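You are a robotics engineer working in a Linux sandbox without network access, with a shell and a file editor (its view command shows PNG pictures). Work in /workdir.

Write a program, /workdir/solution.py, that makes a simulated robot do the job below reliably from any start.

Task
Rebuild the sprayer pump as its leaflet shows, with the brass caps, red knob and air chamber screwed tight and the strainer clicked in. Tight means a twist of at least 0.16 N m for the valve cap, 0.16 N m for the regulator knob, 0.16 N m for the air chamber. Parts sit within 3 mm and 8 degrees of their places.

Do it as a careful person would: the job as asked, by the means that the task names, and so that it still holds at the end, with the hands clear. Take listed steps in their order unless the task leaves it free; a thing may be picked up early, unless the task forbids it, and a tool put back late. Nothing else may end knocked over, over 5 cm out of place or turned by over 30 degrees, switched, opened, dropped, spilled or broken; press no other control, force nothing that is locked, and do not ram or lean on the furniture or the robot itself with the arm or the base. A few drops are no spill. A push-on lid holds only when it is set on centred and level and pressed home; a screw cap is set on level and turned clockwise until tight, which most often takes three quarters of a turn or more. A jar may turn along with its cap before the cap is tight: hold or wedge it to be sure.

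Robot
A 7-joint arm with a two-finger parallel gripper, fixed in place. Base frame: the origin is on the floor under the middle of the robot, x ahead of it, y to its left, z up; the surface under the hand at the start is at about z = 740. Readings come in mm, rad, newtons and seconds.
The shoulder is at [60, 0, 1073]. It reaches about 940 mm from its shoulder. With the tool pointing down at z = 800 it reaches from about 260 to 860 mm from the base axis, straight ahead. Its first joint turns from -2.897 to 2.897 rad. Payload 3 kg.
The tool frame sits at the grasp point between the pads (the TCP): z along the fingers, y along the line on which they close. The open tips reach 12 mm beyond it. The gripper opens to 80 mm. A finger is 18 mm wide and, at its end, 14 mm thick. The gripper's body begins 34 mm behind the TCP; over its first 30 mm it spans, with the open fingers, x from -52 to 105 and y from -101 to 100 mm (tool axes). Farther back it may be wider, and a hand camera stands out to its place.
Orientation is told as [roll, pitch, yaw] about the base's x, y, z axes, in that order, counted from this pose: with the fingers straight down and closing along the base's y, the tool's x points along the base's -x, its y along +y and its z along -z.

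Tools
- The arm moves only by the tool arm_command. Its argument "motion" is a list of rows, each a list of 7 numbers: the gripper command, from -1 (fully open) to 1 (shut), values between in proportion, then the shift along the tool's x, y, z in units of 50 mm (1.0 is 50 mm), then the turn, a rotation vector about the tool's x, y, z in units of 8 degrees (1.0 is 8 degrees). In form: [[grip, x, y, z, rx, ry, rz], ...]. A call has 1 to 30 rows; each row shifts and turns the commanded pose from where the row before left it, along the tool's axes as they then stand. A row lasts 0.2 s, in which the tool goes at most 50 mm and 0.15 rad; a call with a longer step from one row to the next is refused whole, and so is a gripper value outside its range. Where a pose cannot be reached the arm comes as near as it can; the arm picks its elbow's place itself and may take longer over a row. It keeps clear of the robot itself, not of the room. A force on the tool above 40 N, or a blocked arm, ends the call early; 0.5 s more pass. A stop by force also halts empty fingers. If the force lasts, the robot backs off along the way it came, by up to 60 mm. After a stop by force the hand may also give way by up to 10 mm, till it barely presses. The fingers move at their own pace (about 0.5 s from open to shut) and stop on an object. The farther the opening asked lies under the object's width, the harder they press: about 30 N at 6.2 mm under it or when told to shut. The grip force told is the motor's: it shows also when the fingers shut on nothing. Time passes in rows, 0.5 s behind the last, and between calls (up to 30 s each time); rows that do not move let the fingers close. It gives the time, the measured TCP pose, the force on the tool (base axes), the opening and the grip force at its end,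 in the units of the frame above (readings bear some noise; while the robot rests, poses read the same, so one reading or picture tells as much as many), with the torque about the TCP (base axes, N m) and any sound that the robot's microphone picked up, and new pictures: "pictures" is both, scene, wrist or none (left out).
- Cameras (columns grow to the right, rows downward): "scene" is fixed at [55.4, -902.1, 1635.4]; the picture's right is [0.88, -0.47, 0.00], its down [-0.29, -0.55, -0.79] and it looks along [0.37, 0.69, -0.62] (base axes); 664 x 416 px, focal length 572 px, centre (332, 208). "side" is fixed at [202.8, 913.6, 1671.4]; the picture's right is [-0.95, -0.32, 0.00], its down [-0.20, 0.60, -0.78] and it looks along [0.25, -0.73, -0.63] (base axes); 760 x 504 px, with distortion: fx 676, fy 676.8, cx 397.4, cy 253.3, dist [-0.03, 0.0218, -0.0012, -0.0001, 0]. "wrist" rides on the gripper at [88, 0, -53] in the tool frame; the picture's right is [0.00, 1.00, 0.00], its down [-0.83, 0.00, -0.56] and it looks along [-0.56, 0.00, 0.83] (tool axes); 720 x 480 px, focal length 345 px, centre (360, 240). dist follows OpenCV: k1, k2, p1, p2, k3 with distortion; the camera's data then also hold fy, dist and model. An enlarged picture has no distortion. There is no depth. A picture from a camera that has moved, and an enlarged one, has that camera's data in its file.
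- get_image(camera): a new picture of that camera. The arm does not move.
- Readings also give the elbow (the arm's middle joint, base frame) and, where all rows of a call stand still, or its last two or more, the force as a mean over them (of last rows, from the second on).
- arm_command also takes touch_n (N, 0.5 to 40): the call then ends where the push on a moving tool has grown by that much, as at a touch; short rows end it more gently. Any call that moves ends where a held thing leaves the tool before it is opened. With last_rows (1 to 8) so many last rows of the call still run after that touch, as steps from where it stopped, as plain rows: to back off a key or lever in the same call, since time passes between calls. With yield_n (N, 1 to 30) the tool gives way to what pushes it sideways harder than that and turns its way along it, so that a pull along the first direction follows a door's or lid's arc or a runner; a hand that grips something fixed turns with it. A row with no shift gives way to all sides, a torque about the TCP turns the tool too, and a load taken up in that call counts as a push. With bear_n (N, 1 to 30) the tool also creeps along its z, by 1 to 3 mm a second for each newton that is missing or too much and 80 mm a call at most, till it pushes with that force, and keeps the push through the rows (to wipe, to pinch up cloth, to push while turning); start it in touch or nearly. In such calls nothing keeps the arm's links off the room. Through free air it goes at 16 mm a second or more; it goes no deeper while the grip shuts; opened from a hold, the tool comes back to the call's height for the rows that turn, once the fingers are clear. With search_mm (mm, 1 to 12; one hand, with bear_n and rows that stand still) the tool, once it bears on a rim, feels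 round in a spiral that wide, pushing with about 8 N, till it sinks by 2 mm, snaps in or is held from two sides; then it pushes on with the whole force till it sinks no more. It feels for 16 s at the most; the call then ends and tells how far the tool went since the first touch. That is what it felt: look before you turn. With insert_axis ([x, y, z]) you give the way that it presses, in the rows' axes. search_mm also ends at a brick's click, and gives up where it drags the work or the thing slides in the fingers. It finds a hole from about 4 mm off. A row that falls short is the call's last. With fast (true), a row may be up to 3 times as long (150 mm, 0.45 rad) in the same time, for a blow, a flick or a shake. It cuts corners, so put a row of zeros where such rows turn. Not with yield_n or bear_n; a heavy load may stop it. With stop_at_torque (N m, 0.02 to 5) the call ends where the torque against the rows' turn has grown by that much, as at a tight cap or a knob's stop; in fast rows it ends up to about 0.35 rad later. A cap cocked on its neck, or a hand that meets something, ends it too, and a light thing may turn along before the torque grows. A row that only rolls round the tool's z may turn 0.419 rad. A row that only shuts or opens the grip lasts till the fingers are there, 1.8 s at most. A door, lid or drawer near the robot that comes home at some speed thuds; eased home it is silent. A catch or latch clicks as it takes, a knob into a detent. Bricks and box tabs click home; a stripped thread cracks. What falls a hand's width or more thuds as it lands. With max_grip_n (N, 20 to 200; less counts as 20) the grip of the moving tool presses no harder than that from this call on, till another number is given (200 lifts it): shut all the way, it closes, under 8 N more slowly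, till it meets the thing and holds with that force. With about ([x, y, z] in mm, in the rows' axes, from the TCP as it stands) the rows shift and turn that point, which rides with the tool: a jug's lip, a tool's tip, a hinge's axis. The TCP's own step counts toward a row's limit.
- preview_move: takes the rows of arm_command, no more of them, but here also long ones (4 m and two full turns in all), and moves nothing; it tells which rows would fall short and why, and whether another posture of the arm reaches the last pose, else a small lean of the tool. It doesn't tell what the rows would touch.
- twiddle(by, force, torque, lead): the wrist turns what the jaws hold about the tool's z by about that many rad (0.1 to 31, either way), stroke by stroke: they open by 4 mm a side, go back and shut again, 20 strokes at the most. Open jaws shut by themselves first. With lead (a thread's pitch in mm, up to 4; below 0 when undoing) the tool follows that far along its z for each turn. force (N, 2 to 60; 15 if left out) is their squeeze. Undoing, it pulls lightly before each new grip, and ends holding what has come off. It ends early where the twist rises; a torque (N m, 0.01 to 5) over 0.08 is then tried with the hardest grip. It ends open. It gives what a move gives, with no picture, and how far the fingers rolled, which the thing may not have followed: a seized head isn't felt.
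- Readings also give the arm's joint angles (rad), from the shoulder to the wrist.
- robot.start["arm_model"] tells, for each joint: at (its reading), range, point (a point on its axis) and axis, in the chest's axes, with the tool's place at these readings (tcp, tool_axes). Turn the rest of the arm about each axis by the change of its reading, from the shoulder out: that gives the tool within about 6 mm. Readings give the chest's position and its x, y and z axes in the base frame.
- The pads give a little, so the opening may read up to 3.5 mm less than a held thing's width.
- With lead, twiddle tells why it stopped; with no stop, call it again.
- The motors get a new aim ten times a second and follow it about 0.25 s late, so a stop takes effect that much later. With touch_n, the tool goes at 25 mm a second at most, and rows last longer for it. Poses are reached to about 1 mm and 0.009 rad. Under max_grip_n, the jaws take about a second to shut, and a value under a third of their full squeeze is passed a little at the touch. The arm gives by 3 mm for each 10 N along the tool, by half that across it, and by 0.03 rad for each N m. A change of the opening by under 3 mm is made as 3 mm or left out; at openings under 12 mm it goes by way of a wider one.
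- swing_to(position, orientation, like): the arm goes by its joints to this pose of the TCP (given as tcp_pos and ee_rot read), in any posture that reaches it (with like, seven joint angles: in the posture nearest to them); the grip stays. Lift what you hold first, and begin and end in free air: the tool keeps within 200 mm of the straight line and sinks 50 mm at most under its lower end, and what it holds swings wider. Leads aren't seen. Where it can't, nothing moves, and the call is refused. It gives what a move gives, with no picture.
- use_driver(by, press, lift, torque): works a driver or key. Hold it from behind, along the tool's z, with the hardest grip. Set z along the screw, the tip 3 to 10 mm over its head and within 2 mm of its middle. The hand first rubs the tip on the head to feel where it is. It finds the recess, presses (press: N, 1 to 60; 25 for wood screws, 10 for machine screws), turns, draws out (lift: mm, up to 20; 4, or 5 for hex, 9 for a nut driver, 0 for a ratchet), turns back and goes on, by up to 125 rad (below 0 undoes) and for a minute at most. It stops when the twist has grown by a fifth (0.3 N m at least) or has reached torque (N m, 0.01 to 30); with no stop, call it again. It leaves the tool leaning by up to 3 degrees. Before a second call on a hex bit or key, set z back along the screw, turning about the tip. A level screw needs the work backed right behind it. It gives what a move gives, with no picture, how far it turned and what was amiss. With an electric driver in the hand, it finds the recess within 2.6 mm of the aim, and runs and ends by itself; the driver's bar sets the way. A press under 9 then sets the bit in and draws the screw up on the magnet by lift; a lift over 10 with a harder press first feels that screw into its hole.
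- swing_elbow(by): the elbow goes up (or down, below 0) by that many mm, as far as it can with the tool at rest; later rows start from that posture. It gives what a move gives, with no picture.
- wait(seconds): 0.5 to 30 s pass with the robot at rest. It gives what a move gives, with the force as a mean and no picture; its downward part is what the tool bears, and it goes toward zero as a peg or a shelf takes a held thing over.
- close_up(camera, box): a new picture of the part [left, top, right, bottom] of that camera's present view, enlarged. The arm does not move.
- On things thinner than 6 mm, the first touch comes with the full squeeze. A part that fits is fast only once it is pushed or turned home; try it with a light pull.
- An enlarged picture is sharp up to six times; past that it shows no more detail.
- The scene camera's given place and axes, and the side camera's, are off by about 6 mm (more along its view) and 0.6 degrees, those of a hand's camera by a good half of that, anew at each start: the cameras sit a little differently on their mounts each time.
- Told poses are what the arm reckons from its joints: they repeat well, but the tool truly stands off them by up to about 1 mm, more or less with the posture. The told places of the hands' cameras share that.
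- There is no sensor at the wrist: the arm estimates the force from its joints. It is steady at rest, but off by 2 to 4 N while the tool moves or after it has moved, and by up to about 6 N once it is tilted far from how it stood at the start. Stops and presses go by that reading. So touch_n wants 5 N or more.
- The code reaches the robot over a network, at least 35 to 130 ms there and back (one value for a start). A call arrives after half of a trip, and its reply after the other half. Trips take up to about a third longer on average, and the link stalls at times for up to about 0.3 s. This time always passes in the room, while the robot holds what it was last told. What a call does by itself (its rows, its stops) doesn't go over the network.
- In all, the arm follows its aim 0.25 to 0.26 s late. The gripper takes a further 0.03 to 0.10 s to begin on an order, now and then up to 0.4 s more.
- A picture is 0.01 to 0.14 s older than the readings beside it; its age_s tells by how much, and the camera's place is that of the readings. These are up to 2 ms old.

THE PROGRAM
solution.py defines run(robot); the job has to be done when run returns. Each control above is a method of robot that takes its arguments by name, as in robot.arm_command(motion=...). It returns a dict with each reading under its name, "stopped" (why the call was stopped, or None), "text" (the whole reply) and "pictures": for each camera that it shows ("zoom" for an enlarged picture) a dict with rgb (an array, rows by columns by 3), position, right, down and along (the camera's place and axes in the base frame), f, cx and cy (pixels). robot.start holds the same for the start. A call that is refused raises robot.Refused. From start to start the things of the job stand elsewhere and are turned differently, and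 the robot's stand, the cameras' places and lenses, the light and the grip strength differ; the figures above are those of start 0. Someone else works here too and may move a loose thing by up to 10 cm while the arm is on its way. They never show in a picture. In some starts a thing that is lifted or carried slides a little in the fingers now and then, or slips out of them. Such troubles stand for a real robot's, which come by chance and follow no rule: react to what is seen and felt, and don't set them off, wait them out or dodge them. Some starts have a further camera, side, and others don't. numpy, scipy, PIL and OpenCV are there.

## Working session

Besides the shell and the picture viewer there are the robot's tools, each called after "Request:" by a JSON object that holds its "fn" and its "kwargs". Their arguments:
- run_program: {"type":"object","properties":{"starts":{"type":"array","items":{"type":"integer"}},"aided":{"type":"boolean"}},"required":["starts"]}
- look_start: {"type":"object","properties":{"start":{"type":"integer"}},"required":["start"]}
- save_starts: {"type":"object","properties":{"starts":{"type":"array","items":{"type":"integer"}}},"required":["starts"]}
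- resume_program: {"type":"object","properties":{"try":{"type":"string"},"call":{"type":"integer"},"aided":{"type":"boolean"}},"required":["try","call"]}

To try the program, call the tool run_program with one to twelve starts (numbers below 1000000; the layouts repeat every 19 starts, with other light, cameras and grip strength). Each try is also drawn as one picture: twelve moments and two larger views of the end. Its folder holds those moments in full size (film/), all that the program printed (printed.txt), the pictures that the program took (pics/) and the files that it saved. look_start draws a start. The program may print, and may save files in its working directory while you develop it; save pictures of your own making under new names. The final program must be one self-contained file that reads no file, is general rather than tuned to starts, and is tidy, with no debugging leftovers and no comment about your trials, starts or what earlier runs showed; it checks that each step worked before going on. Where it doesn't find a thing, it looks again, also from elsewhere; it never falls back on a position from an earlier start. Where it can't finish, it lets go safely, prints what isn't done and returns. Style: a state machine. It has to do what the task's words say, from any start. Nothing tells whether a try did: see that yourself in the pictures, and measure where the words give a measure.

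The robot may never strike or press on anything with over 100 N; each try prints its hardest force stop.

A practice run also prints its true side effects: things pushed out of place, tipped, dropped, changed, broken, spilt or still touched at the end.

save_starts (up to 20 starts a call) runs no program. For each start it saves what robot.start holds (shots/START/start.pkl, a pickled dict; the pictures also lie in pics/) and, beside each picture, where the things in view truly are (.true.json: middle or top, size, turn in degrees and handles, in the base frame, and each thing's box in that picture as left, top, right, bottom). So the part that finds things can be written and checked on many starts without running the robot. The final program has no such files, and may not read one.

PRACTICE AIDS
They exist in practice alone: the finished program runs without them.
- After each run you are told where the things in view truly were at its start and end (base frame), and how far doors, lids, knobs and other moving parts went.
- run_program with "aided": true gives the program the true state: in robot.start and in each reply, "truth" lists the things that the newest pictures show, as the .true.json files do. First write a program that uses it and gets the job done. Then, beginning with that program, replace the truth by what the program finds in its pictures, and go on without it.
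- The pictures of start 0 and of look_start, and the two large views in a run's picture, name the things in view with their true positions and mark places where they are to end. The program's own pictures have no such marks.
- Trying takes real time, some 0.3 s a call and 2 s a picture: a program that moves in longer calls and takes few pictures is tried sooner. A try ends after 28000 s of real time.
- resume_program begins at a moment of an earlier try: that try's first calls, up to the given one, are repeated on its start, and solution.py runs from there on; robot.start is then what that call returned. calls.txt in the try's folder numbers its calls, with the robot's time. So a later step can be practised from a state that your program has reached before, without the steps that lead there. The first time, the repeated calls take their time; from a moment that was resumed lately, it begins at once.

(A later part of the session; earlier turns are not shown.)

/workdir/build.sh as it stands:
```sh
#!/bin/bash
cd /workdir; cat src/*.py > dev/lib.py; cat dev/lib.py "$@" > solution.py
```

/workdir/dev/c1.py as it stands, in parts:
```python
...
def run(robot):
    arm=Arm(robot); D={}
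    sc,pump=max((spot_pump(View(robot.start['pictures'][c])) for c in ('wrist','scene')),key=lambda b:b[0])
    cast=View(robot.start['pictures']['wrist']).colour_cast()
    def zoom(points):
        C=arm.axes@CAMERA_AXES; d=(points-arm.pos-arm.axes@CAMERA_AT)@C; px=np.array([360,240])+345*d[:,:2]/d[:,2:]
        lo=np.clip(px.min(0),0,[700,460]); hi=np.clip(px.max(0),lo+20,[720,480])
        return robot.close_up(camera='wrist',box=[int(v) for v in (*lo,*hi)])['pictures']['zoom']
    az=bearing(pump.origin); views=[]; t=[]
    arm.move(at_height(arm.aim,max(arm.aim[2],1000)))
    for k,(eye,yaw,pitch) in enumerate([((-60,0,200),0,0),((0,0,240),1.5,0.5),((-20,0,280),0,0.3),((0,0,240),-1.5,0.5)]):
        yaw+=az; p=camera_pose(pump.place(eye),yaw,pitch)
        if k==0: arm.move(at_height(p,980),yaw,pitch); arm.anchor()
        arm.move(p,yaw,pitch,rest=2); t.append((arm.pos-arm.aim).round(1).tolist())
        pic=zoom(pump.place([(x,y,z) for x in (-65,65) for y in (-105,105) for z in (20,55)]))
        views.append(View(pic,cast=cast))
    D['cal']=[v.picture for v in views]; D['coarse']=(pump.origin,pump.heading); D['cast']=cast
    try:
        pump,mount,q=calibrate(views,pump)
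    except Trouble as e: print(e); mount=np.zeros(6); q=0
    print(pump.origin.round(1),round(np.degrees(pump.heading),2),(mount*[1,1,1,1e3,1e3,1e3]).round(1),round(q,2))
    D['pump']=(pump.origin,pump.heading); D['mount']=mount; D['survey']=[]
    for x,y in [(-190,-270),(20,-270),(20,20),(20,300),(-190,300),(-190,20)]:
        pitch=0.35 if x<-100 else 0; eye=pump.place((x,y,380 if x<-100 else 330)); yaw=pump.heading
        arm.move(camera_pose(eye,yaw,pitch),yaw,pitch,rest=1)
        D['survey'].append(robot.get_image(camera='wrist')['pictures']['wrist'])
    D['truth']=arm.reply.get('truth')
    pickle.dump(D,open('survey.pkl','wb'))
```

Request:
{"fn": "run_program", "kwargs": {"starts": [0,1,2,3,4,5,6,7,8,9], "aided": true}}

```text
start 0: the program ran to its end; ended at 34 s after 23 calls; force stops 0; side effects: none; picture: runs/008_start0/film.png
truly, at the start (base frame, mm): valve seat middle [767.0, -125.0, 744.0], turned 46.0 degrees; valve ball middle [550.0, 207.0, 748.0], turned 165.0 degrees; valve seat middle [826.0, 132.0, 744.0], turned 154.0 degrees; valve ball middle [587.0, 209.0, 748.0], turned -107.0 degrees; valve seat middle [747.0, -66.0, 744.0], turned 153.0 degrees; valve ball middle [572.0, 274.0, 748.0], turned -109.0 degrees; valve seat middle [775.0, 20.0, 744.0], turned -170.0 degrees; valve ball middle [541.0, 237.0, 748.0], turned -92.0 degrees; valve cage middle [421.0, 131.0, 751.0], turned 94.0 degrees; valve cage middle [700.0, 39.0, 751.0], turned 45.0 degrees; valve cage middle [410.0, -8.0, 751.0], turned -4.0 degrees; regulator plunger middle [779.0, 258.0, 754.0], turned -142.0 degrees; regulator spring middle [777.0, 125.0, 751.0], turned 44.0 degrees; sealing ring middle [680.0, -285.0, 757.0],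 turned -90.0 degrees; valve cap middle [491.0, -37.0, 751.0], turned -106.0 degrees; valve cap middle [774.0, -218.0, 751.0], turned -17.0 degrees
truly, at the end (base frame, mm): valve seat middle [767.0, -125.0, 744.0], turned 46.0 degrees; valve ball middle [550.0, 207.0, 748.0], turned 165.0 degrees; valve seat middle [826.0, 132.0, 744.0], turned 154.0 degrees; valve ball middle [587.0, 209.0, 748.0], turned -107.0 degrees; valve seat middle [747.0, -66.0, 744.0], turned 153.0 degrees; valve ball middle [572.0, 274.0, 748.0], turned -109.0 degrees; valve seat middle [775.0, 20.0, 744.0], turned -170.0 degrees; valve ball middle [541.0, 237.0, 748.0], turned -92.0 degrees; valve cage middle [421.0, 131.0, 751.0], turned 94.0 degrees; valve cage middle [700.0, 39.0, 751.0], turned 45.0 degrees; valve cage middle [410.0, -8.0, 751.0], turned -4.0 degrees; regulator plunger middle [779.0, 258.0, 754.0], turned -142.0 degrees; regulator spring middle [777.0, 125.0, 751.0], turned 44.0 degrees; sealing ring middle [680.0, -285.0, 757.0], turned -90.0 degrees; valve cap middle [491.0, -37.0, 751.0], turned -106.0 degrees; valve cap middle [774.0, -218.0, 751.0], turned -17.0 degrees
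[ 663.8 -110.8  740. ] 0.12 [ 2.3  5.1 -2.9  8.   9.7 -4.9] 0.95

start 1: the program ran to its end; ended at 34 s after 23 calls; force stops 0; side effects: none; picture: runs/008_start1/film.png
truly, at the start (base frame, mm): valve seat middle [771.0, -71.0, 744.0], turned -114.0 degrees; valve ball middle [563.0, -47.0, 748.0], turned -172.0 degrees; valve seat middle [419.0, 44.0, 744.0], turned 174.0 degrees; valve ball middle [589.0, 7.0, 748.0], turned -68.0 degrees; valve seat middle [530.0, 81.0, 744.0], turned -44.0 degrees; valve ball middle [751.0, 95.0, 748.0], turned -59.0 degrees; valve seat middle [542.0, 6.0, 744.0], turned -37.0 degrees; valve ball middle [790.0, 38.0, 748.0], turned -165.0 degrees; valve cage middle [855.0, 155.0, 751.0], turned -94.0 degrees; valve cage middle [474.0, 114.0, 751.0], turned 44.0 degrees; valve cage middle [680.0, 287.0, 751.0], turned 35.0 degrees; regulator plunger middle [572.0, 182.0, 754.0], turned -167.0 degrees; regulator spring middle [505.0, 237.0, 751.0], turned 53.0 degrees; sealing ring middle [680.0, -285.0, 757.0], turned -90.0 degrees; valve cap middle [509.0, -466.0, 751.0], turned 65.0 degrees; valve cap middle [543.0, -124.0, 751.0], turned -45.0 degrees
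truly, at the end (base frame, mm): valve seat middle [771.0, -71.0, 744.0], turned -114.0 degrees; valve ball middle [563.0, -47.0, 748.0], turned -172.0 degrees; valve seat middle [419.0, 44.0, 744.0], turned 174.0 degrees; valve ball middle [589.0, 7.0, 748.0], turned -68.0 degrees; valve seat middle [530.0, 81.0, 744.0], turned -44.0 degrees; valve ball middle [751.0, 95.0, 748.0], turned -59.0 degrees; valve seat middle [542.0, 6.0, 744.0], turned -37.0 degrees; valve ball middle [790.0, 38.0, 748.0], turned -165.0 degrees; valve cage middle [855.0, 155.0, 751.0], turned -94.0 degrees; valve cage middle [474.0, 114.0, 751.0], turned 44.0 degrees; valve cage middle [680.0, 287.0, 751.0], turned 35.0 degrees; regulator plunger middle [572.0, 182.0, 754.0], turned -167.0 degrees; regulator spring middle [505.0, 237.0, 751.0], turned 53.0 degrees; sealing ring middle [680.0, -285.0, 757.0], turned -90.0 degrees; valve cap middle [509.0, -466.0, 751.0], turned 65.0 degrees; valve cap middle [543.0, -124.0, 751.0], turned -45.0 degrees
[ 664.3 -109.6  739.7] -0.2 [-3.9  0.9  6.2 -0.5 -1.5  1.2] 0.98

start 2: the program ran to its end; ended at 33 s after 23 calls; force stops 0; side effects: none; picture: runs/008_start2/film.png
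truly, at the start (base frame, mm): valve seat middle [721.0, 135.0, 744.0], turned 44.0 degrees; valve ball middle [674.0, 290.0, 748.0], turned -156.0 degrees; valve seat middle [446.0, 274.0, 744.0], turned 29.0 degrees; valve ball middle [596.0, 79.0, 748.0], turned -104.0 degrees; valve seat middle [784.0, -187.0, 744.0], turned 1.0 degrees; valve ball middle [789.0, 137.0, 748.0], turned -64.0 degrees; valve seat middle [781.0, 14.0, 744.0], turned -69.0 degrees; valve ball middle [510.0, -112.0, 748.0], turned -174.0 degrees; valve cage middle [794.0, 84.0, 751.0], turned -11.0 degrees; valve cage middle [523.0, 37.0, 751.0], turned -146.0 degrees; valve cage middle [750.0, 218.0, 751.0], turned -66.0 degrees; regulator plunger middle [469.0, -38.0, 754.0], turned -124.0 degrees; regulator spring middle [729.0, 342.0, 751.0], turned -114.0 degrees; sealing ring middle [680.0, -235.0, 757.0], turned -90.0 degrees; valve cap middle [539.0, -29.0, 751.0], turned -73.0 degrees; valve cap middle [578.0, -242.0, 751.0], turned 147.0 degrees
truly, at the end (base frame, mm): valve seat middle [721.0, 135.0, 744.0], turned 44.0 degrees; valve ball middle [674.0, 290.0, 748.0], turned -156.0 degrees; valve seat middle [446.0, 274.0, 744.0], turned 29.0 degrees; valve ball middle [596.0, 79.0, 748.0], turned -104.0 degrees; valve seat middle [784.0, -187.0, 744.0], turned 1.0 degrees; valve ball middle [789.0, 137.0, 748.0], turned -64.0 degrees; valve seat middle [781.0, 14.0, 744.0], turned -69.0 degrees; valve ball middle [510.0, -112.0, 748.0], turned -174.0 degrees; valve cage middle [794.0, 84.0, 751.0], turned -11.0 degrees; valve cage middle [523.0, 37.0, 751.0], turned -146.0 degrees; valve cage middle [750.0, 218.0, 751.0], turned -66.0 degrees; regulator plunger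 middle [469.0, -38.0, 754.0], turned -124.0 degrees; regulator spring middle [729.0, 342.0, 751.0], turned -114.0 degrees; sealing ring middle [680.0, -235.0, 757.0], turned -90.0 degrees; valve cap middle [539.0, -29.0, 751.0], turned -73.0 degrees; valve cap middle [578.0, -242.0, 751.0], turned 147.0 degrees
[663.9 -60.2 740. ] 0.39 [-1.9  1.8 -0.8 -1.2 -0.9 -6.5] 0.99

start 3: the program ran to its end; ended at 35 s after 23 calls; force stops 0; side effects: none; picture: runs/008_start3/film.png
truly, at the start (base frame, mm): valve seat middle [773.0, 160.0, 744.0], turned 31.0 degrees; valve ball middle [815.0, 173.0, 748.0], turned -99.0 degrees; valve seat middle [504.0, 234.0, 744.0], turned 92.0 degrees; valve ball middle [581.0, 80.0, 748.0], turned 84.0 degrees; valve seat middle [729.0, 104.0, 744.0], turned -14.0 degrees; valve ball middle [753.0, 208.0, 748.0], turned -89.0 degrees; valve seat middle [745.0, 2.0, 744.0], turned 7.0 degrees; valve ball middle [595.0, 196.0, 748.0], turned 126.0 degrees; valve cage middle [852.0, 281.0, 751.0], turned 21.0 degrees; valve cage middle [421.0, 200.0, 751.0], turned -167.0 degrees; valve cage middle [528.0, 38.0, 751.0], turned 25.0 degrees; regulator plunger middle [460.0, -66.0, 754.0], turned -89.0 degrees; regulator spring middle [617.0, 310.0, 751.0], turned -137.0 degrees; sealing ring middle [680.0, -235.0, 757.0], turned -90.0 degrees; valve cap middle [786.0, -122.0, 751.0], turned 120.0 degrees; valve cap middle [857.0, -309.0, 751.0], turned -4.0 degrees
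truly, at the end (base frame, mm): valve seat middle [773.0, 160.0, 744.0], turned 31.0 degrees; valve ball middle [815.0, 173.0, 748.0], turned -99.0 degrees; valve seat middle [504.0, 234.0, 744.0], turned 92.0 degrees; valve ball middle [581.0, 80.0, 748.0], turned 84.0 degrees; valve seat middle [729.0, 104.0, 744.0], turned -14.0 degrees; valve ball middle [753.0, 208.0, 748.0], turned -89.0 degrees; valve seat middle [745.0, 2.0, 744.0], turned 7.0 degrees; valve ball middle [595.0, 196.0, 748.0], turned 126.0 degrees; valve cage middle [852.0, 281.0, 751.0], turned 21.0 degrees; valve cage middle [421.0, 200.0, 751.0], turned -167.0 degrees; valve cage middle [528.0, 38.0, 751.0], turned 25.0 degrees; regulator plunger middle [460.0, -66.0, 754.0], turned -89.0 degrees; regulator spring middle [617.0, 310.0, 751.0], turned -137.0 degrees; sealing ring middle [680.0, -235.0, 757.0], turned -90.0 degrees; valve cap middle [786.0, -122.0, 751.0], turned 120.0 degrees; valve cap middle [857.0, -309.0, 751.0], turned -4.0 degrees
[663.9 -60.6 739.4] -0.25 [-0.5 -1.   3.2  4.1 -1.7  8. ] 0.99

start 4: the program ran to its end; ended at 33 s after 23 calls; force stops 0; side effects: none; picture: runs/008_start4/film.png
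truly, at the start (base frame, mm): valve seat middle [595.0, -37.0, 744.0], turned -49.0 degrees; valve ball middle [819.0, -16.0, 748.0], turned 63.0 degrees; valve seat middle [552.0, -248.0, 744.0], turned -45.0 degrees; valve ball middle [628.0, -91.0, 748.0], turned -73.0 degrees; valve seat middle [632.0, 124.0, 744.0], turned 114.0 degrees; valve ball middle [734.0, -271.0, 754.0], turned -8.0 degrees; valve seat middle [779.0, 38.0, 744.0], turned -40.0 degrees; valve ball middle [635.0, 68.0, 748.0], turned 60.0 degrees; valve cage middle [813.0, -59.0, 751.0], turned 107.0 degrees; valve cage middle [833.0, -115.0, 751.0], turned 138.0 degrees; valve cage middle [484.0, -165.0, 751.0], turned 58.0 degrees; regulator plunger middle [835.0, 71.0, 754.0], turned -50.0 degrees; regulator spring middle [769.0, 106.0, 751.0], turned 62.0 degrees; sealing ring middle [732.0, -333.0, 757.0], turned -87.0 degrees; valve cap middle [808.0, -337.0, 751.0], turned -64.0 degrees; valve cap middle [651.0, -360.0, 751.0], turned -5.0 degrees
truly, at the end (base frame, mm): valve seat middle [595.0, -37.0, 744.0], turned -49.0 degrees; valve ball middle [819.0, -16.0, 748.0], turned 63.0 degrees; valve seat middle [552.0, -248.0, 744.0], turned -45.0 degrees; valve ball middle [628.0, -91.0, 748.0], turned -73.0 degrees; valve seat middle [632.0, 124.0, 744.0], turned 114.0 degrees; valve ball middle [734.0, -271.0, 754.0], turned -8.0 degrees; valve seat middle [779.0, 38.0, 744.0], turned -40.0 degrees; valve ball middle [635.0, 68.0, 748.0], turned 60.0 degrees; valve cage middle [813.0, -59.0, 751.0], turned 107.0 degrees; valve cage middle [833.0, -115.0, 751.0], turned 138.0 degrees; valve cage middle [484.0, -165.0, 751.0], turned 58.0 degrees; regulator plunger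 middle [835.0, 71.0, 754.0], turned -50.0 degrees; regulator spring middle [769.0, 106.0, 751.0], turned 62.0 degrees; sealing ring middle [732.0, -333.0, 757.0], turned -87.0 degrees; valve cap middle [808.0, -337.0, 751.0], turned -64.0 degrees; valve cap middle [651.0, -360.0, 751.0], turned -5.0 degrees
[ 714.2 -160.1  740.3] -0.28 [ 1.8 -5.3  1.  -7.9  0.7  4.7] 0.99

start 5: the program ran to its end; ended at 35 s after 23 calls; force stops 0; side effects: none; picture: runs/008_start5/film.png
truly, at the start (base frame, mm): valve seat middle [780.0, -282.0, 744.0], turned -59.0 degrees; valve ball middle [763.0, 67.0, 748.0], turned 72.0 degrees; valve seat middle [723.0, 21.0, 744.0], turned 82.0 degrees; valve ball middle [606.0, 179.0, 748.0], turned 167.0 degrees; valve seat middle [568.0, -332.0, 744.0], turned 83.0 degrees; valve ball middle [779.0, -102.0, 748.0], turned -4.0 degrees; valve seat middle [539.0, -108.0, 744.0], turned -130.0 degrees; valve ball middle [735.0, -360.0, 748.0], turned -168.0 degrees; valve cage middle [803.0, 179.0, 751.0], turned -177.0 degrees; valve cage middle [793.0, -230.0, 751.0], turned 64.0 degrees; valve cage middle [863.0, 76.0, 751.0], turned 132.0 degrees; regulator plunger middle [785.0, -161.0, 754.0], turned 134.0 degrees; regulator spring middle [931.0, 146.0, 751.0], turned 134.0 degrees; sealing ring middle [680.0, -385.0, 757.0], turned -90.0 degrees; valve cap middle [455.0, -397.0, 751.0], turned -150.0 degrees; valve cap middle [477.0, -230.0, 751.0], turned 87.0 degrees
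truly, at the end (base frame, mm): valve seat middle [780.0, -282.0, 744.0], turned -59.0 degrees; valve ball middle [763.0, 67.0, 748.0], turned 72.0 degrees; valve seat middle [723.0, 21.0, 744.0], turned 82.0 degrees; valve ball middle [606.0, 179.0, 748.0], turned 167.0 degrees; valve seat middle [568.0, -332.0, 744.0], turned 83.0 degrees; valve ball middle [779.0, -102.0, 748.0], turned -4.0 degrees; valve seat middle [539.0, -108.0, 744.0], turned -130.0 degrees; valve ball middle [735.0, -360.0, 748.0], turned -168.0 degrees; valve cage middle [803.0, 179.0, 751.0], turned -177.0 degrees; valve cage middle [793.0, -230.0, 751.0], turned 64.0 degrees; valve cage middle [863.0, 76.0, 751.0], turned 132.0 degrees; regulator plunger middle [785.0, -161.0, 754.0], turned 134.0 degrees; regulator spring middle [931.0, 146.0, 751.0], turned 134.0 degrees; sealing ring middle [680.0, -385.0, 757.0], turned -90.0 degrees; valve cap middle [455.0, -397.0, 751.0], turned -150.0 degrees; valve cap middle [477.0, -230.0, 751.0], turned 87.0 degrees
[ 664.2 -209.8  739.8] 0.09 [-0.5  0.1  5.8 -2.3 -3.7 -8.4] 0.98

start 6: the program ran to its end; ended at 34 s after 23 calls; force stops 0; side effects: none; picture: runs/008_start6/film.png
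truly, at the start (base frame, mm): valve seat middle [466.0, -16.0, 744.0], turned 67.0 degrees; valve ball middle [607.0, 329.0, 748.0], turned -178.0 degrees; valve seat middle [773.0, 280.0, 744.0], turned -51.0 degrees; valve ball middle [527.0, 303.0, 748.0], turned -34.0 degrees; valve seat middle [708.0, 152.0, 744.0], turned -54.0 degrees; valve ball middle [820.0, 38.0, 748.0], turned 91.0 degrees; valve seat middle [497.0, 208.0, 744.0], turned 74.0 degrees; valve ball middle [800.0, -12.0, 748.0], turned 14.0 degrees; valve cage middle [526.0, -27.0, 751.0], turned -85.0 degrees; valve cage middle [787.0, 194.0, 751.0], turned 72.0 degrees; valve cage middle [630.0, 383.0, 751.0], turned 147.0 degrees; regulator plunger middle [746.0, -88.0, 754.0], turned 171.0 degrees; regulator spring middle [772.0, 89.0, 751.0], turned 73.0 degrees; sealing ring middle [680.0, -185.0, 757.0], turned -90.0 degrees; valve cap middle [740.0, -249.0, 751.0], turned -161.0 degrees; valve cap middle [691.0, -342.0, 751.0], turned 166.0 degrees
truly, at the end (base frame, mm): valve seat middle [466.0, -16.0, 744.0], turned 67.0 degrees; valve ball middle [607.0, 329.0, 748.0], turned -178.0 degrees; valve seat middle [773.0, 280.0, 744.0], turned -51.0 degrees; valve ball middle [527.0, 303.0, 748.0], turned -34.0 degrees; valve seat middle [708.0, 152.0, 744.0], turned -54.0 degrees; valve ball middle [820.0, 38.0, 748.0], turned 91.0 degrees; valve seat middle [497.0, 208.0, 744.0], turned 74.0 degrees; valve ball middle [800.0, -12.0, 748.0], turned 14.0 degrees; valve cage middle [526.0, -27.0, 751.0], turned -85.0 degrees; valve cage middle [787.0, 194.0, 751.0], turned 72.0 degrees; valve cage middle [630.0, 383.0, 751.0], turned 147.0 degrees; regulator plunger middle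 [746.0, -88.0, 754.0], turned 171.0 degrees; regulator spring middle [772.0, 89.0, 751.0], turned 73.0 degrees; sealing ring middle [680.0, -185.0, 757.0], turned -90.0 degrees; valve cap middle [740.0, -249.0, 751.0], turned -161.0 degrees; valve cap middle [691.0, -342.0, 751.0], turned 166.0 degrees
[664.2 -11.  740.1] -0.43 [-0.6  2.7 -6.   1.6 -5.1  2.4] 0.99

start 7: the program ran to its end; ended at 34 s after 23 calls; force stops 0; side effects: none; picture: runs/008_start7/film.png
truly, at the start (base frame, mm): valve seat middle [550.0, 258.0, 744.0], turned 143.0 degrees; valve ball middle [450.0, 373.0, 748.0], turned -177.0 degrees; valve seat middle [527.0, 318.0, 744.0], turned -115.0 degrees; valve ball middle [392.0, 791.0, 748.0], turned 3.0 degrees; valve seat middle [318.0, 543.0, 744.0], turned 101.0 degrees; valve ball middle [736.0, 445.0, 748.0], turned 49.0 degrees; valve seat middle [414.0, 706.0, 744.0], turned -43.0 degrees; valve ball middle [406.0, 754.0, 748.0], turned 26.0 degrees; valve cage middle [631.0, 529.0, 751.0], turned 25.0 degrees; valve cage middle [685.0, 484.0, 751.0], turned -69.0 degrees; valve cage middle [369.0, 405.0, 751.0], turned -179.0 degrees; regulator plunger middle [464.0, 438.0, 754.0], turned -118.0 degrees; regulator spring middle [472.0, 691.0, 751.0], turned 179.0 degrees; sealing ring middle [718.0, 315.0, 757.0], turned -45.0 degrees; valve cap middle [592.0, 152.0, 751.0], turned -139.0 degrees; valve cap middle [907.0, 220.0, 751.0], turned 135.0 degrees
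truly, at the end (base frame, mm): valve seat middle [550.0, 258.0, 744.0], turned 143.0 degrees; valve ball middle [450.0, 373.0, 748.0], turned -177.0 degrees; valve seat middle [527.0, 318.0, 744.0], turned -115.0 degrees; valve ball middle [392.0, 791.0, 748.0], turned 3.0 degrees; valve seat middle [318.0, 543.0, 744.0], turned 101.0 degrees; valve ball middle [736.0, 445.0, 748.0], turned 49.0 degrees; valve seat middle [414.0, 706.0, 744.0], turned -43.0 degrees; valve ball middle [406.0, 754.0, 748.0], turned 26.0 degrees; valve cage middle [631.0, 529.0, 751.0], turned 25.0 degrees; valve cage middle [685.0, 484.0, 751.0], turned -69.0 degrees; valve cage middle [369.0, 405.0, 751.0], turned -179.0 degrees; regulator plunger middle [464.0, 438.0, 754.0], turned -118.0 degrees; regulator spring middle [472.0, 691.0, 751.0], turned 179.0 degrees; sealing ring middle [718.0, 315.0, 757.0], turned -45.0 degrees; valve cap middle [592.0, 152.0, 751.0], turned -139.0 degrees; valve cap middle [907.0, 220.0, 751.0], turned 135.0 degrees
[582.3 427.6 740. ] 45.26 [ 3.  -3.   6.1  2.6  2.6 -3.5] 0.99

start 8: the program ran to its end; ended at 32 s after 23 calls; force stops 0; side effects: none; picture: runs/008_start8/film.png
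truly, at the start (base frame, mm): valve seat middle [575.0, 302.0, 744.0], turned 104.0 degrees; valve ball middle [511.0, -45.0, 748.0], turned 85.0 degrees; valve seat middle [696.0, 333.0, 744.0], turned -82.0 degrees; valve ball middle [539.0, 23.0, 748.0], turned 8.0 degrees; valve seat middle [543.0, 85.0, 744.0], turned 33.0 degrees; valve ball middle [712.0, 227.0, 748.0], turned 95.0 degrees; valve seat middle [505.0, 314.0, 744.0], turned -68.0 degrees; valve ball middle [538.0, 130.0, 748.0], turned 11.0 degrees; valve cage middle [590.0, 181.0, 751.0], turned -85.0 degrees; valve cage middle [401.0, 241.0, 751.0], turned 20.0 degrees; valve cage middle [738.0, 150.0, 751.0], turned 20.0 degrees; regulator plunger middle [505.0, 215.0, 754.0], turned -74.0 degrees; regulator spring middle [874.0, 210.0, 751.0], turned -172.0 degrees; sealing ring middle [680.0, -235.0, 757.0], turned -90.0 degrees; valve cap middle [776.0, 81.0, 751.0], turned 49.0 degrees; valve cap middle [606.0, -289.0, 751.0], turned -112.0 degrees
truly, at the end (base frame, mm): valve seat middle [575.0, 302.0, 744.0], turned 104.0 degrees; valve ball middle [511.0, -45.0, 748.0], turned 85.0 degrees; valve seat middle [696.0, 333.0, 744.0], turned -82.0 degrees; valve ball middle [539.0, 23.0, 748.0], turned 8.0 degrees; valve seat middle [543.0, 85.0, 744.0], turned 33.0 degrees; valve ball middle [712.0, 227.0, 748.0], turned 95.0 degrees; valve seat middle [505.0, 314.0, 744.0], turned -68.0 degrees; valve ball middle [538.0, 130.0, 748.0], turned 11.0 degrees; valve cage middle [590.0, 181.0, 751.0], turned -85.0 degrees; valve cage middle [401.0, 241.0, 751.0], turned 20.0 degrees; valve cage middle [738.0, 150.0, 751.0], turned 20.0 degrees; regulator plunger middle [505.0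, 215.0, 754.0], turned -74.0 degrees; regulator spring middle [874.0, 210.0, 751.0], turned -172.0 degrees; sealing ring middle [680.0, -235.0, 757.0], turned -90.0 degrees; valve cap middle [776.0, 81.0, 751.0], turned 49.0 degrees; valve cap middle [606.0, -289.0, 751.0], turned -112.0 degrees
[664.5 -60.6 740.1] 0.25 [ 1.3 -0.8  3.  -3.7 -0.  -0.7] 1.0

start 9: the program ran to its end; ended at 33 s after 23 calls; force stops 0; side effects: none; picture: runs/008_start9/film.png
truly, at the start (base frame, mm): valve seat middle [517.0, 47.0, 744.0], turned 36.0 degrees; valve ball middle [600.0, 219.0, 748.0], turned -32.0 degrees; valve seat middle [777.0, 178.0, 744.0], turned -72.0 degrees; valve ball middle [688.0, 200.0, 748.0], turned 124.0 degrees; valve seat middle [700.0, 185.0, 744.0], turned 165.0 degrees; valve ball middle [562.0, -101.0, 748.0], turned 1.0 degrees; valve seat middle [482.0, -120.0, 744.0], turned -73.0 degrees; valve ball middle [764.0, -12.0, 748.0], turned -3.0 degrees; valve cage middle [637.0, 281.0, 751.0], turned -172.0 degrees; valve cage middle [566.0, 50.0, 751.0], turned 14.0 degrees; valve cage middle [736.0, 113.0, 751.0], turned -85.0 degrees; regulator plunger middle [563.0, -34.0, 754.0], turned -175.0 degrees; regulator spring middle [711.0, 240.0, 751.0], turned -6.0 degrees; sealing ring middle [680.0, -285.0, 757.0], turned -90.0 degrees; valve cap middle [767.0, -191.0, 751.0], turned 101.0 degrees; valve cap middle [583.0, -276.0, 751.0], turned 117.0 degrees
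truly, at the end (base frame, mm): valve seat middle [517.0, 47.0, 744.0], turned 36.0 degrees; valve ball middle [600.0, 219.0, 748.0], turned -32.0 degrees; valve seat middle [777.0, 178.0, 744.0], turned -72.0 degrees; valve ball middle [688.0, 200.0, 748.0], turned 124.0 degrees; valve seat middle [700.0, 185.0, 744.0], turned 165.0 degrees; valve ball middle [562.0, -101.0, 748.0], turned 1.0 degrees; valve seat middle [482.0, -120.0, 744.0], turned -73.0 degrees; valve ball middle [764.0, -12.0, 748.0], turned -3.0 degrees; valve cage middle [637.0, 281.0, 751.0], turned -172.0 degrees; valve cage middle [566.0, 50.0, 751.0], turned 14.0 degrees; valve cage middle [736.0, 113.0, 751.0], turned -85.0 degrees; regulator plunger middle [563.0, -34.0, 754.0], turned -175.0 degrees; regulator spring middle [711.0, 240.0, 751.0], turned -6.0 degrees; sealing ring middle [680.0, -285.0, 757.0], turned -90.0 degrees; valve cap middle [767.0, -191.0, 751.0], turned 101.0 degrees; valve cap middle [583.0, -276.0, 751.0], turned 117.0 degrees
[ 664.1 -109.7  740. ] -0.04 [-1.5  1.6 -2.8 -0.1  1.   2. ] 0.99
```

```bash
cd /workdir; sed -i 's/\[((-60,0,200),0,0),((0,0,240),1.5,0.5),((-20,0,280),0,0.3),((0,0,240),-1.5,0.5)\]/[((-70,0,200),0,0),((20,-75,240),1.5,0.5),((-10,0,290),0,0.3),((20,75,240),-1.5,0.5)]/' dev/c1.py; ./build.sh dev/c1.py
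```

```text
(no output)
```

Request:
{"fn": "run_program", "kwargs": {"starts": [10,11,12,13,14,15,16,17,18], "aided": true}}

```text
start 10: the program ran to its end; ended at 34 s after 23 calls; force stops 0; side effects: none; picture: runs/009_start10/film.png
truly, at the start (base frame, mm): valve seat middle [576.0, -104.0, 744.0], turned 134.0 degrees; valve ball middle [602.0, 264.0, 748.0], turned 155.0 degrees; valve seat middle [775.0, 399.0, 744.0], turned 8.0 degrees; valve ball middle [725.0, 399.0, 748.0], turned 130.0 degrees; valve seat middle [746.0, 29.0, 744.0], turned 107.0 degrees; valve ball middle [447.0, 100.0, 748.0], turned 162.0 degrees; valve seat middle [419.0, 221.0, 744.0], turned -169.0 degrees; valve ball middle [496.0, 229.0, 748.0], turned 174.0 degrees; valve cage middle [542.0, 360.0, 751.0], turned -151.0 degrees; valve cage middle [528.0, 167.0, 751.0], turned -71.0 degrees; valve cage middle [432.0, 296.0, 751.0], turned -74.0 degrees; regulator plunger middle [731.0, 315.0, 754.0], turned -87.0 degrees; regulator spring middle [489.0, 102.0, 751.0], turned 85.0 degrees; sealing ring middle [680.0, -135.0, 757.0], turned -90.0 degrees; valve cap middle [565.0, 53.0, 751.0], turned 172.0 degrees; valve cap middle [494.0, -71.0, 751.0], turned 98.0 degrees
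truly, at the end (base frame, mm): valve seat middle [576.0, -104.0, 744.0], turned 134.0 degrees; valve ball middle [602.0, 264.0, 748.0], turned 155.0 degrees; valve seat middle [775.0, 399.0, 744.0], turned 8.0 degrees; valve ball middle [725.0, 399.0, 748.0], turned 130.0 degrees; valve seat middle [746.0, 29.0, 744.0], turned 107.0 degrees; valve ball middle [447.0, 100.0, 748.0], turned 162.0 degrees; valve seat middle [419.0, 221.0, 744.0], turned -169.0 degrees; valve ball middle [496.0, 229.0, 748.0], turned 174.0 degrees; valve cage middle [542.0, 360.0, 751.0], turned -151.0 degrees; valve cage middle [528.0, 167.0, 751.0], turned -71.0 degrees; valve cage middle [432.0, 296.0, 751.0], turned -74.0 degrees; regulator plunger middle [731.0, 315.0, 754.0], turned -87.0 degrees; regulator spring middle [489.0, 102.0, 751.0], turned 85.0 degrees; sealing ring middle [680.0, -135.0, 757.0], turned -90.0 degrees; valve cap middle [565.0, 53.0, 751.0], turned 172.0 degrees; valve cap middle [494.0, -71.0, 751.0], turned 98.0 degrees
[663.9  40.2 740.8] -0.22 [ 1.3  1.  -2.2  4.3 -3.8 -3.6] 0.98

start 11: the program ran to its end; ended at 34 s after 23 calls; force stops 0; side effects: none; picture: runs/009_start11/film.png
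truly, at the start (base frame, mm): valve seat middle [903.0, 147.0, 744.0], turned -120.0 degrees; valve ball middle [506.0, -162.0, 748.0], turned -151.0 degrees; valve seat middle [766.0, -244.0, 744.0], turned -132.0 degrees; valve ball middle [725.0, -84.0, 748.0], turned -117.0 degrees; valve seat middle [721.0, 182.0, 744.0], turned 31.0 degrees; valve ball middle [461.0, -73.0, 748.0], turned 160.0 degrees; valve seat middle [779.0, 88.0, 744.0], turned -112.0 degrees; valve ball middle [674.0, -48.0, 748.0], turned -90.0 degrees; valve cage middle [734.0, -4.0, 751.0], turned -24.0 degrees; valve cage middle [496.0, 128.0, 751.0], turned -52.0 degrees; valve cage middle [467.0, -121.0, 751.0], turned -31.0 degrees; regulator plunger middle [585.0, 160.0, 754.0], turned -144.0 degrees; regulator spring middle [709.0, 111.0, 751.0], turned 35.0 degrees; sealing ring middle [680.0, -385.0, 757.0], turned -90.0 degrees; valve cap middle [582.0, -482.0, 751.0], turned -118.0 degrees; valve cap middle [749.0, -493.0, 751.0], turned -143.0 degrees
truly, at the end (base frame, mm): valve seat middle [903.0, 147.0, 744.0], turned -120.0 degrees; valve ball middle [506.0, -162.0, 748.0], turned -151.0 degrees; valve seat middle [766.0, -244.0, 744.0], turned -132.0 degrees; valve ball middle [725.0, -84.0, 748.0], turned -117.0 degrees; valve seat middle [721.0, 182.0, 744.0], turned 31.0 degrees; valve ball middle [461.0, -73.0, 748.0], turned 160.0 degrees; valve seat middle [779.0, 88.0, 744.0], turned -112.0 degrees; valve ball middle [674.0, -48.0, 748.0], turned -90.0 degrees; valve cage middle [734.0, -4.0, 751.0], turned -24.0 degrees; valve cage middle [496.0, 128.0, 751.0], turned -52.0 degrees; valve cage middle [467.0, -121.0, 751.0], turned -31.0 degrees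; regulator plunger middle [585.0, 160.0, 754.0], turned -144.0 degrees; regulator spring middle [709.0, 111.0, 751.0], turned 35.0 degrees; sealing ring middle [680.0, -385.0, 757.0], turned -90.0 degrees; valve cap middle [582.0, -482.0, 751.0], turned -118.0 degrees; valve cap middle [749.0, -493.0, 751.0], turned -143.0 degrees
[ 663.8 -209.9  739. ] 0.07 [-0.3  1.5 -2.4  1.5 -1.6 -1.8] 1.0

start 12: the program ran to its end; ended at 32 s after 23 calls; force stops 0; side effects: none; picture: runs/009_start12/film.png
truly, at the start (base frame, mm): valve seat middle [584.0, 111.0, 744.0], turned 57.0 degrees; valve ball middle [597.0, 209.0, 748.0], turned 127.0 degrees; valve seat middle [594.0, 460.0, 744.0], turned 70.0 degrees; valve ball middle [492.0, 342.0, 748.0], turned -88.0 degrees; valve seat middle [578.0, 391.0, 744.0], turned 144.0 degrees; valve ball middle [539.0, 411.0, 748.0], turned 99.0 degrees; valve seat middle [642.0, 460.0, 744.0], turned 83.0 degrees; valve ball middle [495.0, 381.0, 748.0], turned -155.0 degrees; valve cage middle [580.0, 283.0, 751.0], turned -131.0 degrees; valve cage middle [778.0, 257.0, 751.0], turned -148.0 degrees; valve cage middle [760.0, 44.0, 751.0], turned 120.0 degrees; regulator plunger middle [776.0, 206.0, 754.0], turned -75.0 degrees; regulator spring middle [665.0, 213.0, 751.0], turned 15.0 degrees; sealing ring middle [680.0, -85.0, 757.0], turned -90.0 degrees; valve cap middle [669.0, -283.0, 751.0], turned -75.0 degrees; valve cap middle [525.0, 77.0, 751.0], turned -23.0 degrees
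truly, at the end (base frame, mm): valve seat middle [584.0, 111.0, 744.0], turned 57.0 degrees; valve ball middle [597.0, 209.0, 748.0], turned 127.0 degrees; valve seat middle [594.0, 460.0, 744.0], turned 70.0 degrees; valve ball middle [492.0, 342.0, 748.0], turned -88.0 degrees; valve seat middle [578.0, 391.0, 744.0], turned 144.0 degrees; valve ball middle [539.0, 411.0, 748.0], turned 99.0 degrees; valve seat middle [642.0, 460.0, 744.0], turned 83.0 degrees; valve ball middle [495.0, 381.0, 748.0], turned -155.0 degrees; valve cage middle [580.0, 283.0, 751.0], turned -131.0 degrees; valve cage middle [778.0, 257.0, 751.0], turned -148.0 degrees; valve cage middle [760.0, 44.0, 751.0], turned 120.0 degrees; regulator plunger middle [776.0, 206.0, 754.0], turned -75.0 degrees; regulator spring middle [665.0, 213.0, 751.0], turned 15.0 degrees; sealing ring middle [680.0, -85.0, 757.0], turned -90.0 degrees; valve cap middle [669.0, -283.0, 751.0], turned -75.0 degrees; valve cap middle [525.0, 77.0, 751.0], turned -23.0 degrees
[663.9  90.2 740.5] 0.02 [ -5.1   0.6 -10.1   7.6  -2.3   0.6] 0.98

start 13: the program ran to its end; ended at 33 s after 23 calls; force stops 0; side effects: none; picture: runs/009_start13/film.png
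truly, at the start (base frame, mm): valve seat middle [537.0, -218.0, 744.0], turned -120.0 degrees; valve ball middle [777.0, -370.0, 748.0], turned 141.0 degrees; valve seat middle [394.0, -409.0, 744.0], turned -113.0 degrees; valve ball middle [583.0, -127.0, 748.0], turned 42.0 degrees; valve seat middle [687.0, -368.0, 744.0], turned -95.0 degrees; valve ball middle [619.0, -490.0, 748.0], turned -168.0 degrees; valve seat middle [343.0, -248.0, 744.0], turned -180.0 degrees; valve ball middle [591.0, -387.0, 748.0], turned 104.0 degrees; valve cage middle [469.0, -610.0, 751.0], turned 104.0 degrees; valve cage middle [702.0, -153.0, 751.0], turned 167.0 degrees; valve cage middle [651.0, -449.0, 751.0], turned -7.0 degrees; regulator plunger middle [574.0, -503.0, 754.0], turned 128.0 degrees; regulator spring middle [715.0, -418.0, 751.0], turned 127.0 degrees; sealing ring middle [350.0, -612.0, 757.0], turned -135.0 degrees; valve cap middle [331.0, -357.0, 751.0], turned -178.0 degrees; valve cap middle [263.0, -490.0, 751.0], turned -95.0 degrees
truly, at the end (base frame, mm): valve seat middle [537.0, -218.0, 744.0], turned -120.0 degrees; valve ball middle [777.0, -370.0, 748.0], turned 141.0 degrees; valve seat middle [394.0, -409.0, 744.0], turned -113.0 degrees; valve ball middle [583.0, -127.0, 748.0], turned 42.0 degrees; valve seat middle [687.0, -368.0, 744.0], turned -95.0 degrees; valve ball middle [619.0, -490.0, 748.0], turned -168.0 degrees; valve seat middle [343.0, -248.0, 744.0], turned -180.0 degrees; valve ball middle [591.0, -387.0, 748.0], turned 104.0 degrees; valve cage middle [469.0, -610.0, 751.0], turned 104.0 degrees; valve cage middle [702.0, -153.0, 751.0], turned 167.0 degrees; valve cage middle [651.0, -449.0, 751.0], turned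 -7.0 degrees; regulator plunger middle [574.0, -503.0, 754.0], turned 128.0 degrees; regulator spring middle [715.0, -418.0, 751.0], turned 127.0 degrees; sealing ring middle [350.0, -612.0, 757.0], turned -135.0 degrees; valve cap middle [331.0, -357.0, 751.0], turned -178.0 degrees; valve cap middle [263.0, -490.0, 751.0], turned -95.0 degrees
[ 461.9 -477.8  740.2] -44.96 [-4.9  0.7  0.3  2.5 -4.1 -7.6] 0.98

start 14: the program ran to its end; ended at 33 s after 23 calls; force stops 0; side effects: none; picture: runs/009_start14/film.png
truly, at the start (base frame, mm): valve seat middle [702.0, 326.0, 744.0], turned 23.0 degrees; valve ball middle [752.0, 413.0, 748.0], turned -99.0 degrees; valve seat middle [511.0, 198.0, 744.0], turned 79.0 degrees; valve ball middle [579.0, 96.0, 748.0], turned -35.0 degrees; valve seat middle [847.0, 316.0, 744.0], turned 66.0 degrees; valve ball middle [507.0, 379.0, 748.0], turned -69.0 degrees; valve seat middle [474.0, 439.0, 744.0], turned 154.0 degrees; valve ball middle [786.0, -14.0, 748.0], turned -166.0 degrees; valve cage middle [756.0, 308.0, 751.0], turned -124.0 degrees; valve cage middle [805.0, 349.0, 751.0], turned -93.0 degrees; valve cage middle [557.0, 172.0, 751.0], turned 179.0 degrees; regulator plunger middle [514.0, 9.0, 754.0], turned -58.0 degrees; regulator spring middle [754.0, 99.0, 751.0], turned 86.0 degrees; sealing ring middle [680.0, -135.0, 757.0], turned -90.0 degrees; valve cap middle [744.0, 190.0, 751.0], turned -176.0 degrees; valve cap middle [624.0, -286.0, 751.0], turned -57.0 degrees
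truly, at the end (base frame, mm): valve seat middle [702.0, 326.0, 744.0], turned 23.0 degrees; valve ball middle [752.0, 413.0, 748.0], turned -99.0 degrees; valve seat middle [511.0, 198.0, 744.0], turned 79.0 degrees; valve ball middle [579.0, 96.0, 748.0], turned -35.0 degrees; valve seat middle [847.0, 316.0, 744.0], turned 66.0 degrees; valve ball middle [507.0, 379.0, 748.0], turned -69.0 degrees; valve seat middle [474.0, 439.0, 744.0], turned 154.0 degrees; valve ball middle [786.0, -14.0, 748.0], turned -166.0 degrees; valve cage middle [756.0, 308.0, 751.0], turned -124.0 degrees; valve cage middle [805.0, 349.0, 751.0], turned -93.0 degrees; valve cage middle [557.0, 172.0, 751.0], turned 179.0 degrees; regulator plunger middle [514.0, 9.0, 754.0], turned -58.0 degrees; regulator spring middle [754.0, 99.0, 751.0], turned 86.0 degrees; sealing ring middle [680.0, -135.0, 757.0], turned -90.0 degrees; valve cap middle [744.0, 190.0, 751.0], turned -176.0 degrees; valve cap middle [624.0, -286.0, 751.0], turned -57.0 degrees
[664.3  38.8 739.8] 0.2 [ 0.5  0.4 -2.  -1.2  0.9 -3.1] 0.99

start 15: the program ran to its end; ended at 32 s after 23 calls; force stops 0; side effects: none; picture: runs/009_start15/film.png
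truly, at the start (base frame, mm): valve seat middle [621.0, -277.0, 744.0], turned -56.0 degrees; valve ball middle [552.0, 115.0, 748.0], turned 169.0 degrees; valve seat middle [512.0, 161.0, 744.0], turned -114.0 degrees; valve ball middle [742.0, 57.0, 748.0], turned -86.0 degrees; valve seat middle [737.0, 211.0, 744.0], turned -71.0 degrees; valve ball middle [596.0, 200.0, 748.0], turned 60.0 degrees; valve seat middle [538.0, 314.0, 744.0], turned 32.0 degrees; valve ball middle [820.0, -50.0, 748.0], turned -114.0 degrees; valve cage middle [587.0, 251.0, 751.0], turned -132.0 degrees; valve cage middle [407.0, 137.0, 751.0], turned 88.0 degrees; valve cage middle [535.0, -24.0, 751.0], turned -25.0 degrees; regulator plunger middle [557.0, 96.0, 754.0], turned 56.0 degrees; regulator spring middle [716.0, 331.0, 751.0], turned -144.0 degrees; sealing ring middle [680.0, -235.0, 757.0], turned -90.0 degrees; valve cap middle [504.0, -131.0, 751.0], turned -163.0 degrees; valve cap middle [784.0, -293.0, 751.0], turned 12.0 degrees
truly, at the end (base frame, mm): valve seat middle [621.0, -277.0, 744.0], turned -56.0 degrees; valve ball middle [552.0, 115.0, 748.0], turned 169.0 degrees; valve seat middle [512.0, 161.0, 744.0], turned -114.0 degrees; valve ball middle [742.0, 57.0, 748.0], turned -86.0 degrees; valve seat middle [737.0, 211.0, 744.0], turned -71.0 degrees; valve ball middle [596.0, 200.0, 748.0], turned 60.0 degrees; valve seat middle [538.0, 314.0, 744.0], turned 32.0 degrees; valve ball middle [820.0, -50.0, 748.0], turned -114.0 degrees; valve cage middle [587.0, 251.0, 751.0], turned -132.0 degrees; valve cage middle [407.0, 137.0, 751.0], turned 88.0 degrees; valve cage middle [535.0, -24.0, 751.0], turned -25.0 degrees; regulator plunger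 middle [557.0, 96.0, 754.0], turned 56.0 degrees; regulator spring middle [716.0, 331.0, 751.0], turned -144.0 degrees; sealing ring middle [680.0, -235.0, 757.0], turned -90.0 degrees; valve cap middle [504.0, -131.0, 751.0], turned -163.0 degrees; valve cap middle [784.0, -293.0, 751.0], turned 12.0 degrees
[664.1 -60.4 739.7] 0.04 [ 1.4  0.7 -1.7  2.4  3.2 -1.4] 1.0

start 16: the program ran to its end; ended at 35 s after 23 calls; force stops 0; side effects: none; picture: runs/009_start16/film.png
truly, at the start (base frame, mm): valve seat middle [691.0, 161.0, 744.0], turned -30.0 degrees; valve ball middle [515.0, 209.0, 748.0], turned 28.0 degrees; valve seat middle [762.0, 145.0, 744.0], turned -149.0 degrees; valve ball middle [745.0, 56.0, 748.0], turned -62.0 degrees; valve seat middle [563.0, 9.0, 744.0], turned 148.0 degrees; valve ball middle [535.0, 164.0, 748.0], turned -123.0 degrees; valve seat middle [706.0, 259.0, 744.0], turned -69.0 degrees; valve ball middle [605.0, 162.0, 748.0], turned -170.0 degrees; valve cage middle [772.0, 266.0, 751.0], turned -172.0 degrees; valve cage middle [746.0, 317.0, 751.0], turned 171.0 degrees; valve cage middle [765.0, 201.0, 751.0], turned -66.0 degrees; regulator plunger middle [797.0, 52.0, 754.0], turned 81.0 degrees; regulator spring middle [442.0, 219.0, 751.0], turned -109.0 degrees; sealing ring middle [680.0, -235.0, 757.0], turned -90.0 degrees; valve cap middle [508.0, -8.0, 751.0], turned 21.0 degrees; valve cap middle [577.0, -200.0, 751.0], turned -115.0 degrees
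truly, at the end (base frame, mm): valve seat middle [691.0, 161.0, 744.0], turned -30.0 degrees; valve ball middle [515.0, 209.0, 748.0], turned 28.0 degrees; valve seat middle [762.0, 145.0, 744.0], turned -149.0 degrees; valve ball middle [745.0, 56.0, 748.0], turned -62.0 degrees; valve seat middle [563.0, 9.0, 744.0], turned 148.0 degrees; valve ball middle [535.0, 164.0, 748.0], turned -123.0 degrees; valve seat middle [706.0, 259.0, 744.0], turned -69.0 degrees; valve ball middle [605.0, 162.0, 748.0], turned -170.0 degrees; valve cage middle [772.0, 266.0, 751.0], turned -172.0 degrees; valve cage middle [746.0, 317.0, 751.0], turned 171.0 degrees; valve cage middle [765.0, 201.0, 751.0], turned -66.0 degrees; regulator plunger middle [797.0, 52.0, 754.0], turned 81.0 degrees; regulator spring middle [442.0, 219.0, 751.0], turned -109.0 degrees; sealing ring middle [680.0, -235.0, 757.0], turned -90.0 degrees; valve cap middle [508.0, -8.0, 751.0], turned 21.0 degrees; valve cap middle [577.0, -200.0, 751.0], turned -115.0 degrees
[664.6 -60.5 741.2] 0.09 [-3.   1.1  1.8 -5.  -0.5 -4.3] 0.97

start 17: the program ran to its end; ended at 32 s after 23 calls; force stops 0; side effects: none; picture: runs/009_start17/film.png
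truly, at the start (base frame, mm): valve seat middle [536.0, 213.0, 744.0], turned 10.0 degrees; valve ball middle [779.0, 206.0, 748.0], turned 66.0 degrees; valve seat middle [565.0, -114.0, 744.0], turned -72.0 degrees; valve ball middle [563.0, 284.0, 748.0], turned 114.0 degrees; valve seat middle [709.0, 224.0, 744.0], turned -167.0 degrees; valve ball middle [569.0, -207.0, 748.0], turned 158.0 degrees; valve seat middle [532.0, -14.0, 744.0], turned 84.0 degrees; valve ball middle [826.0, 362.0, 748.0], turned 98.0 degrees; valve cage middle [642.0, 376.0, 751.0], turned 38.0 degrees; valve cage middle [776.0, 92.0, 751.0], turned -4.0 degrees; valve cage middle [428.0, 56.0, 751.0], turned -47.0 degrees; regulator plunger middle [755.0, -155.0, 754.0], turned -29.0 degrees; regulator spring middle [733.0, 287.0, 751.0], turned 95.0 degrees; sealing ring middle [680.0, -185.0, 757.0], turned -90.0 degrees; valve cap middle [785.0, -354.0, 751.0], turned -75.0 degrees; valve cap middle [572.0, -353.0, 751.0], turned -93.0 degrees
truly, at the end (base frame, mm): valve seat middle [536.0, 213.0, 744.0], turned 10.0 degrees; valve ball middle [779.0, 206.0, 748.0], turned 66.0 degrees; valve seat middle [565.0, -114.0, 744.0], turned -72.0 degrees; valve ball middle [563.0, 284.0, 748.0], turned 114.0 degrees; valve seat middle [709.0, 224.0, 744.0], turned -167.0 degrees; valve ball middle [569.0, -207.0, 748.0], turned 158.0 degrees; valve seat middle [532.0, -14.0, 744.0], turned 84.0 degrees; valve ball middle [826.0, 362.0, 748.0], turned 98.0 degrees; valve cage middle [642.0, 376.0, 751.0], turned 38.0 degrees; valve cage middle [776.0, 92.0, 751.0], turned -4.0 degrees; valve cage middle [428.0, 56.0, 751.0], turned -47.0 degrees; regulator plunger middle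 [755.0, -155.0, 754.0], turned -29.0 degrees; regulator spring middle [733.0, 287.0, 751.0], turned 95.0 degrees; sealing ring middle [680.0, -185.0, 757.0], turned -90.0 degrees; valve cap middle [785.0, -354.0, 751.0], turned -75.0 degrees; valve cap middle [572.0, -353.0, 751.0], turned -93.0 degrees
[663.9  -9.5 740.3] 0.03 [ 1.4  4.  -6.7 -4.5 -4.2  0. ] 1.0

start 18: the program ran to its end; ended at 34 s after 23 calls; force stops 0; side effects: none; picture: runs/009_start18/film.png
truly, at the start (base frame, mm): valve seat middle [538.0, -155.0, 744.0], turned -10.0 degrees; valve ball middle [603.0, 174.0, 748.0], turned -47.0 degrees; valve seat middle [774.0, 57.0, 744.0], turned 98.0 degrees; valve ball middle [773.0, 271.0, 748.0], turned 166.0 degrees; valve seat middle [750.0, 252.0, 744.0], turned 72.0 degrees; valve ball middle [578.0, 3.0, 748.0], turned -123.0 degrees; valve seat middle [438.0, 209.0, 744.0], turned -95.0 degrees; valve ball middle [735.0, 209.0, 748.0], turned 33.0 degrees; valve cage middle [814.0, 242.0, 751.0], turned 22.0 degrees; valve cage middle [567.0, 109.0, 751.0], turned -47.0 degrees; valve cage middle [859.0, 246.0, 751.0], turned -4.0 degrees; regulator plunger middle [600.0, 287.0, 754.0], turned -162.0 degrees; regulator spring middle [591.0, 226.0, 751.0], turned -8.0 degrees; sealing ring middle [680.0, -285.0, 757.0], turned -90.0 degrees; valve cap middle [509.0, -63.0, 751.0], turned -169.0 degrees; valve cap middle [585.0, -485.0, 751.0], turned -165.0 degrees
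truly, at the end (base frame, mm): valve seat middle [538.0, -155.0, 744.0], turned -10.0 degrees; valve ball middle [603.0, 174.0, 748.0], turned -47.0 degrees; valve seat middle [774.0, 57.0, 744.0], turned 98.0 degrees; valve ball middle [773.0, 271.0, 748.0], turned 166.0 degrees; valve seat middle [750.0, 252.0, 744.0], turned 72.0 degrees; valve ball middle [578.0, 3.0, 748.0], turned -123.0 degrees; valve seat middle [438.0, 209.0, 744.0], turned -95.0 degrees; valve ball middle [735.0, 209.0, 748.0], turned 33.0 degrees; valve cage middle [814.0, 242.0, 751.0], turned 22.0 degrees; valve cage middle [567.0, 109.0, 751.0], turned -47.0 degrees; valve cage middle [859.0, 246.0, 751.0], turned -4.0 degrees; regulator plunger middle [600.0, 287.0, 754.0], turned -162.0 degrees; regulator spring middle [591.0, 226.0, 751.0], turned -8.0 degrees; sealing ring middle [680.0, -285.0, 757.0], turned -90.0 degrees; valve cap middle [509.0, -63.0, 751.0], turned -169.0 degrees; valve cap middle [585.0, -485.0, 751.0], turned -165.0 degrees
[ 663.9 -109.3  738.9] -0.07 [-0.7  1.8 -3.1  2.3 -3.3 -3.3] 0.99
```

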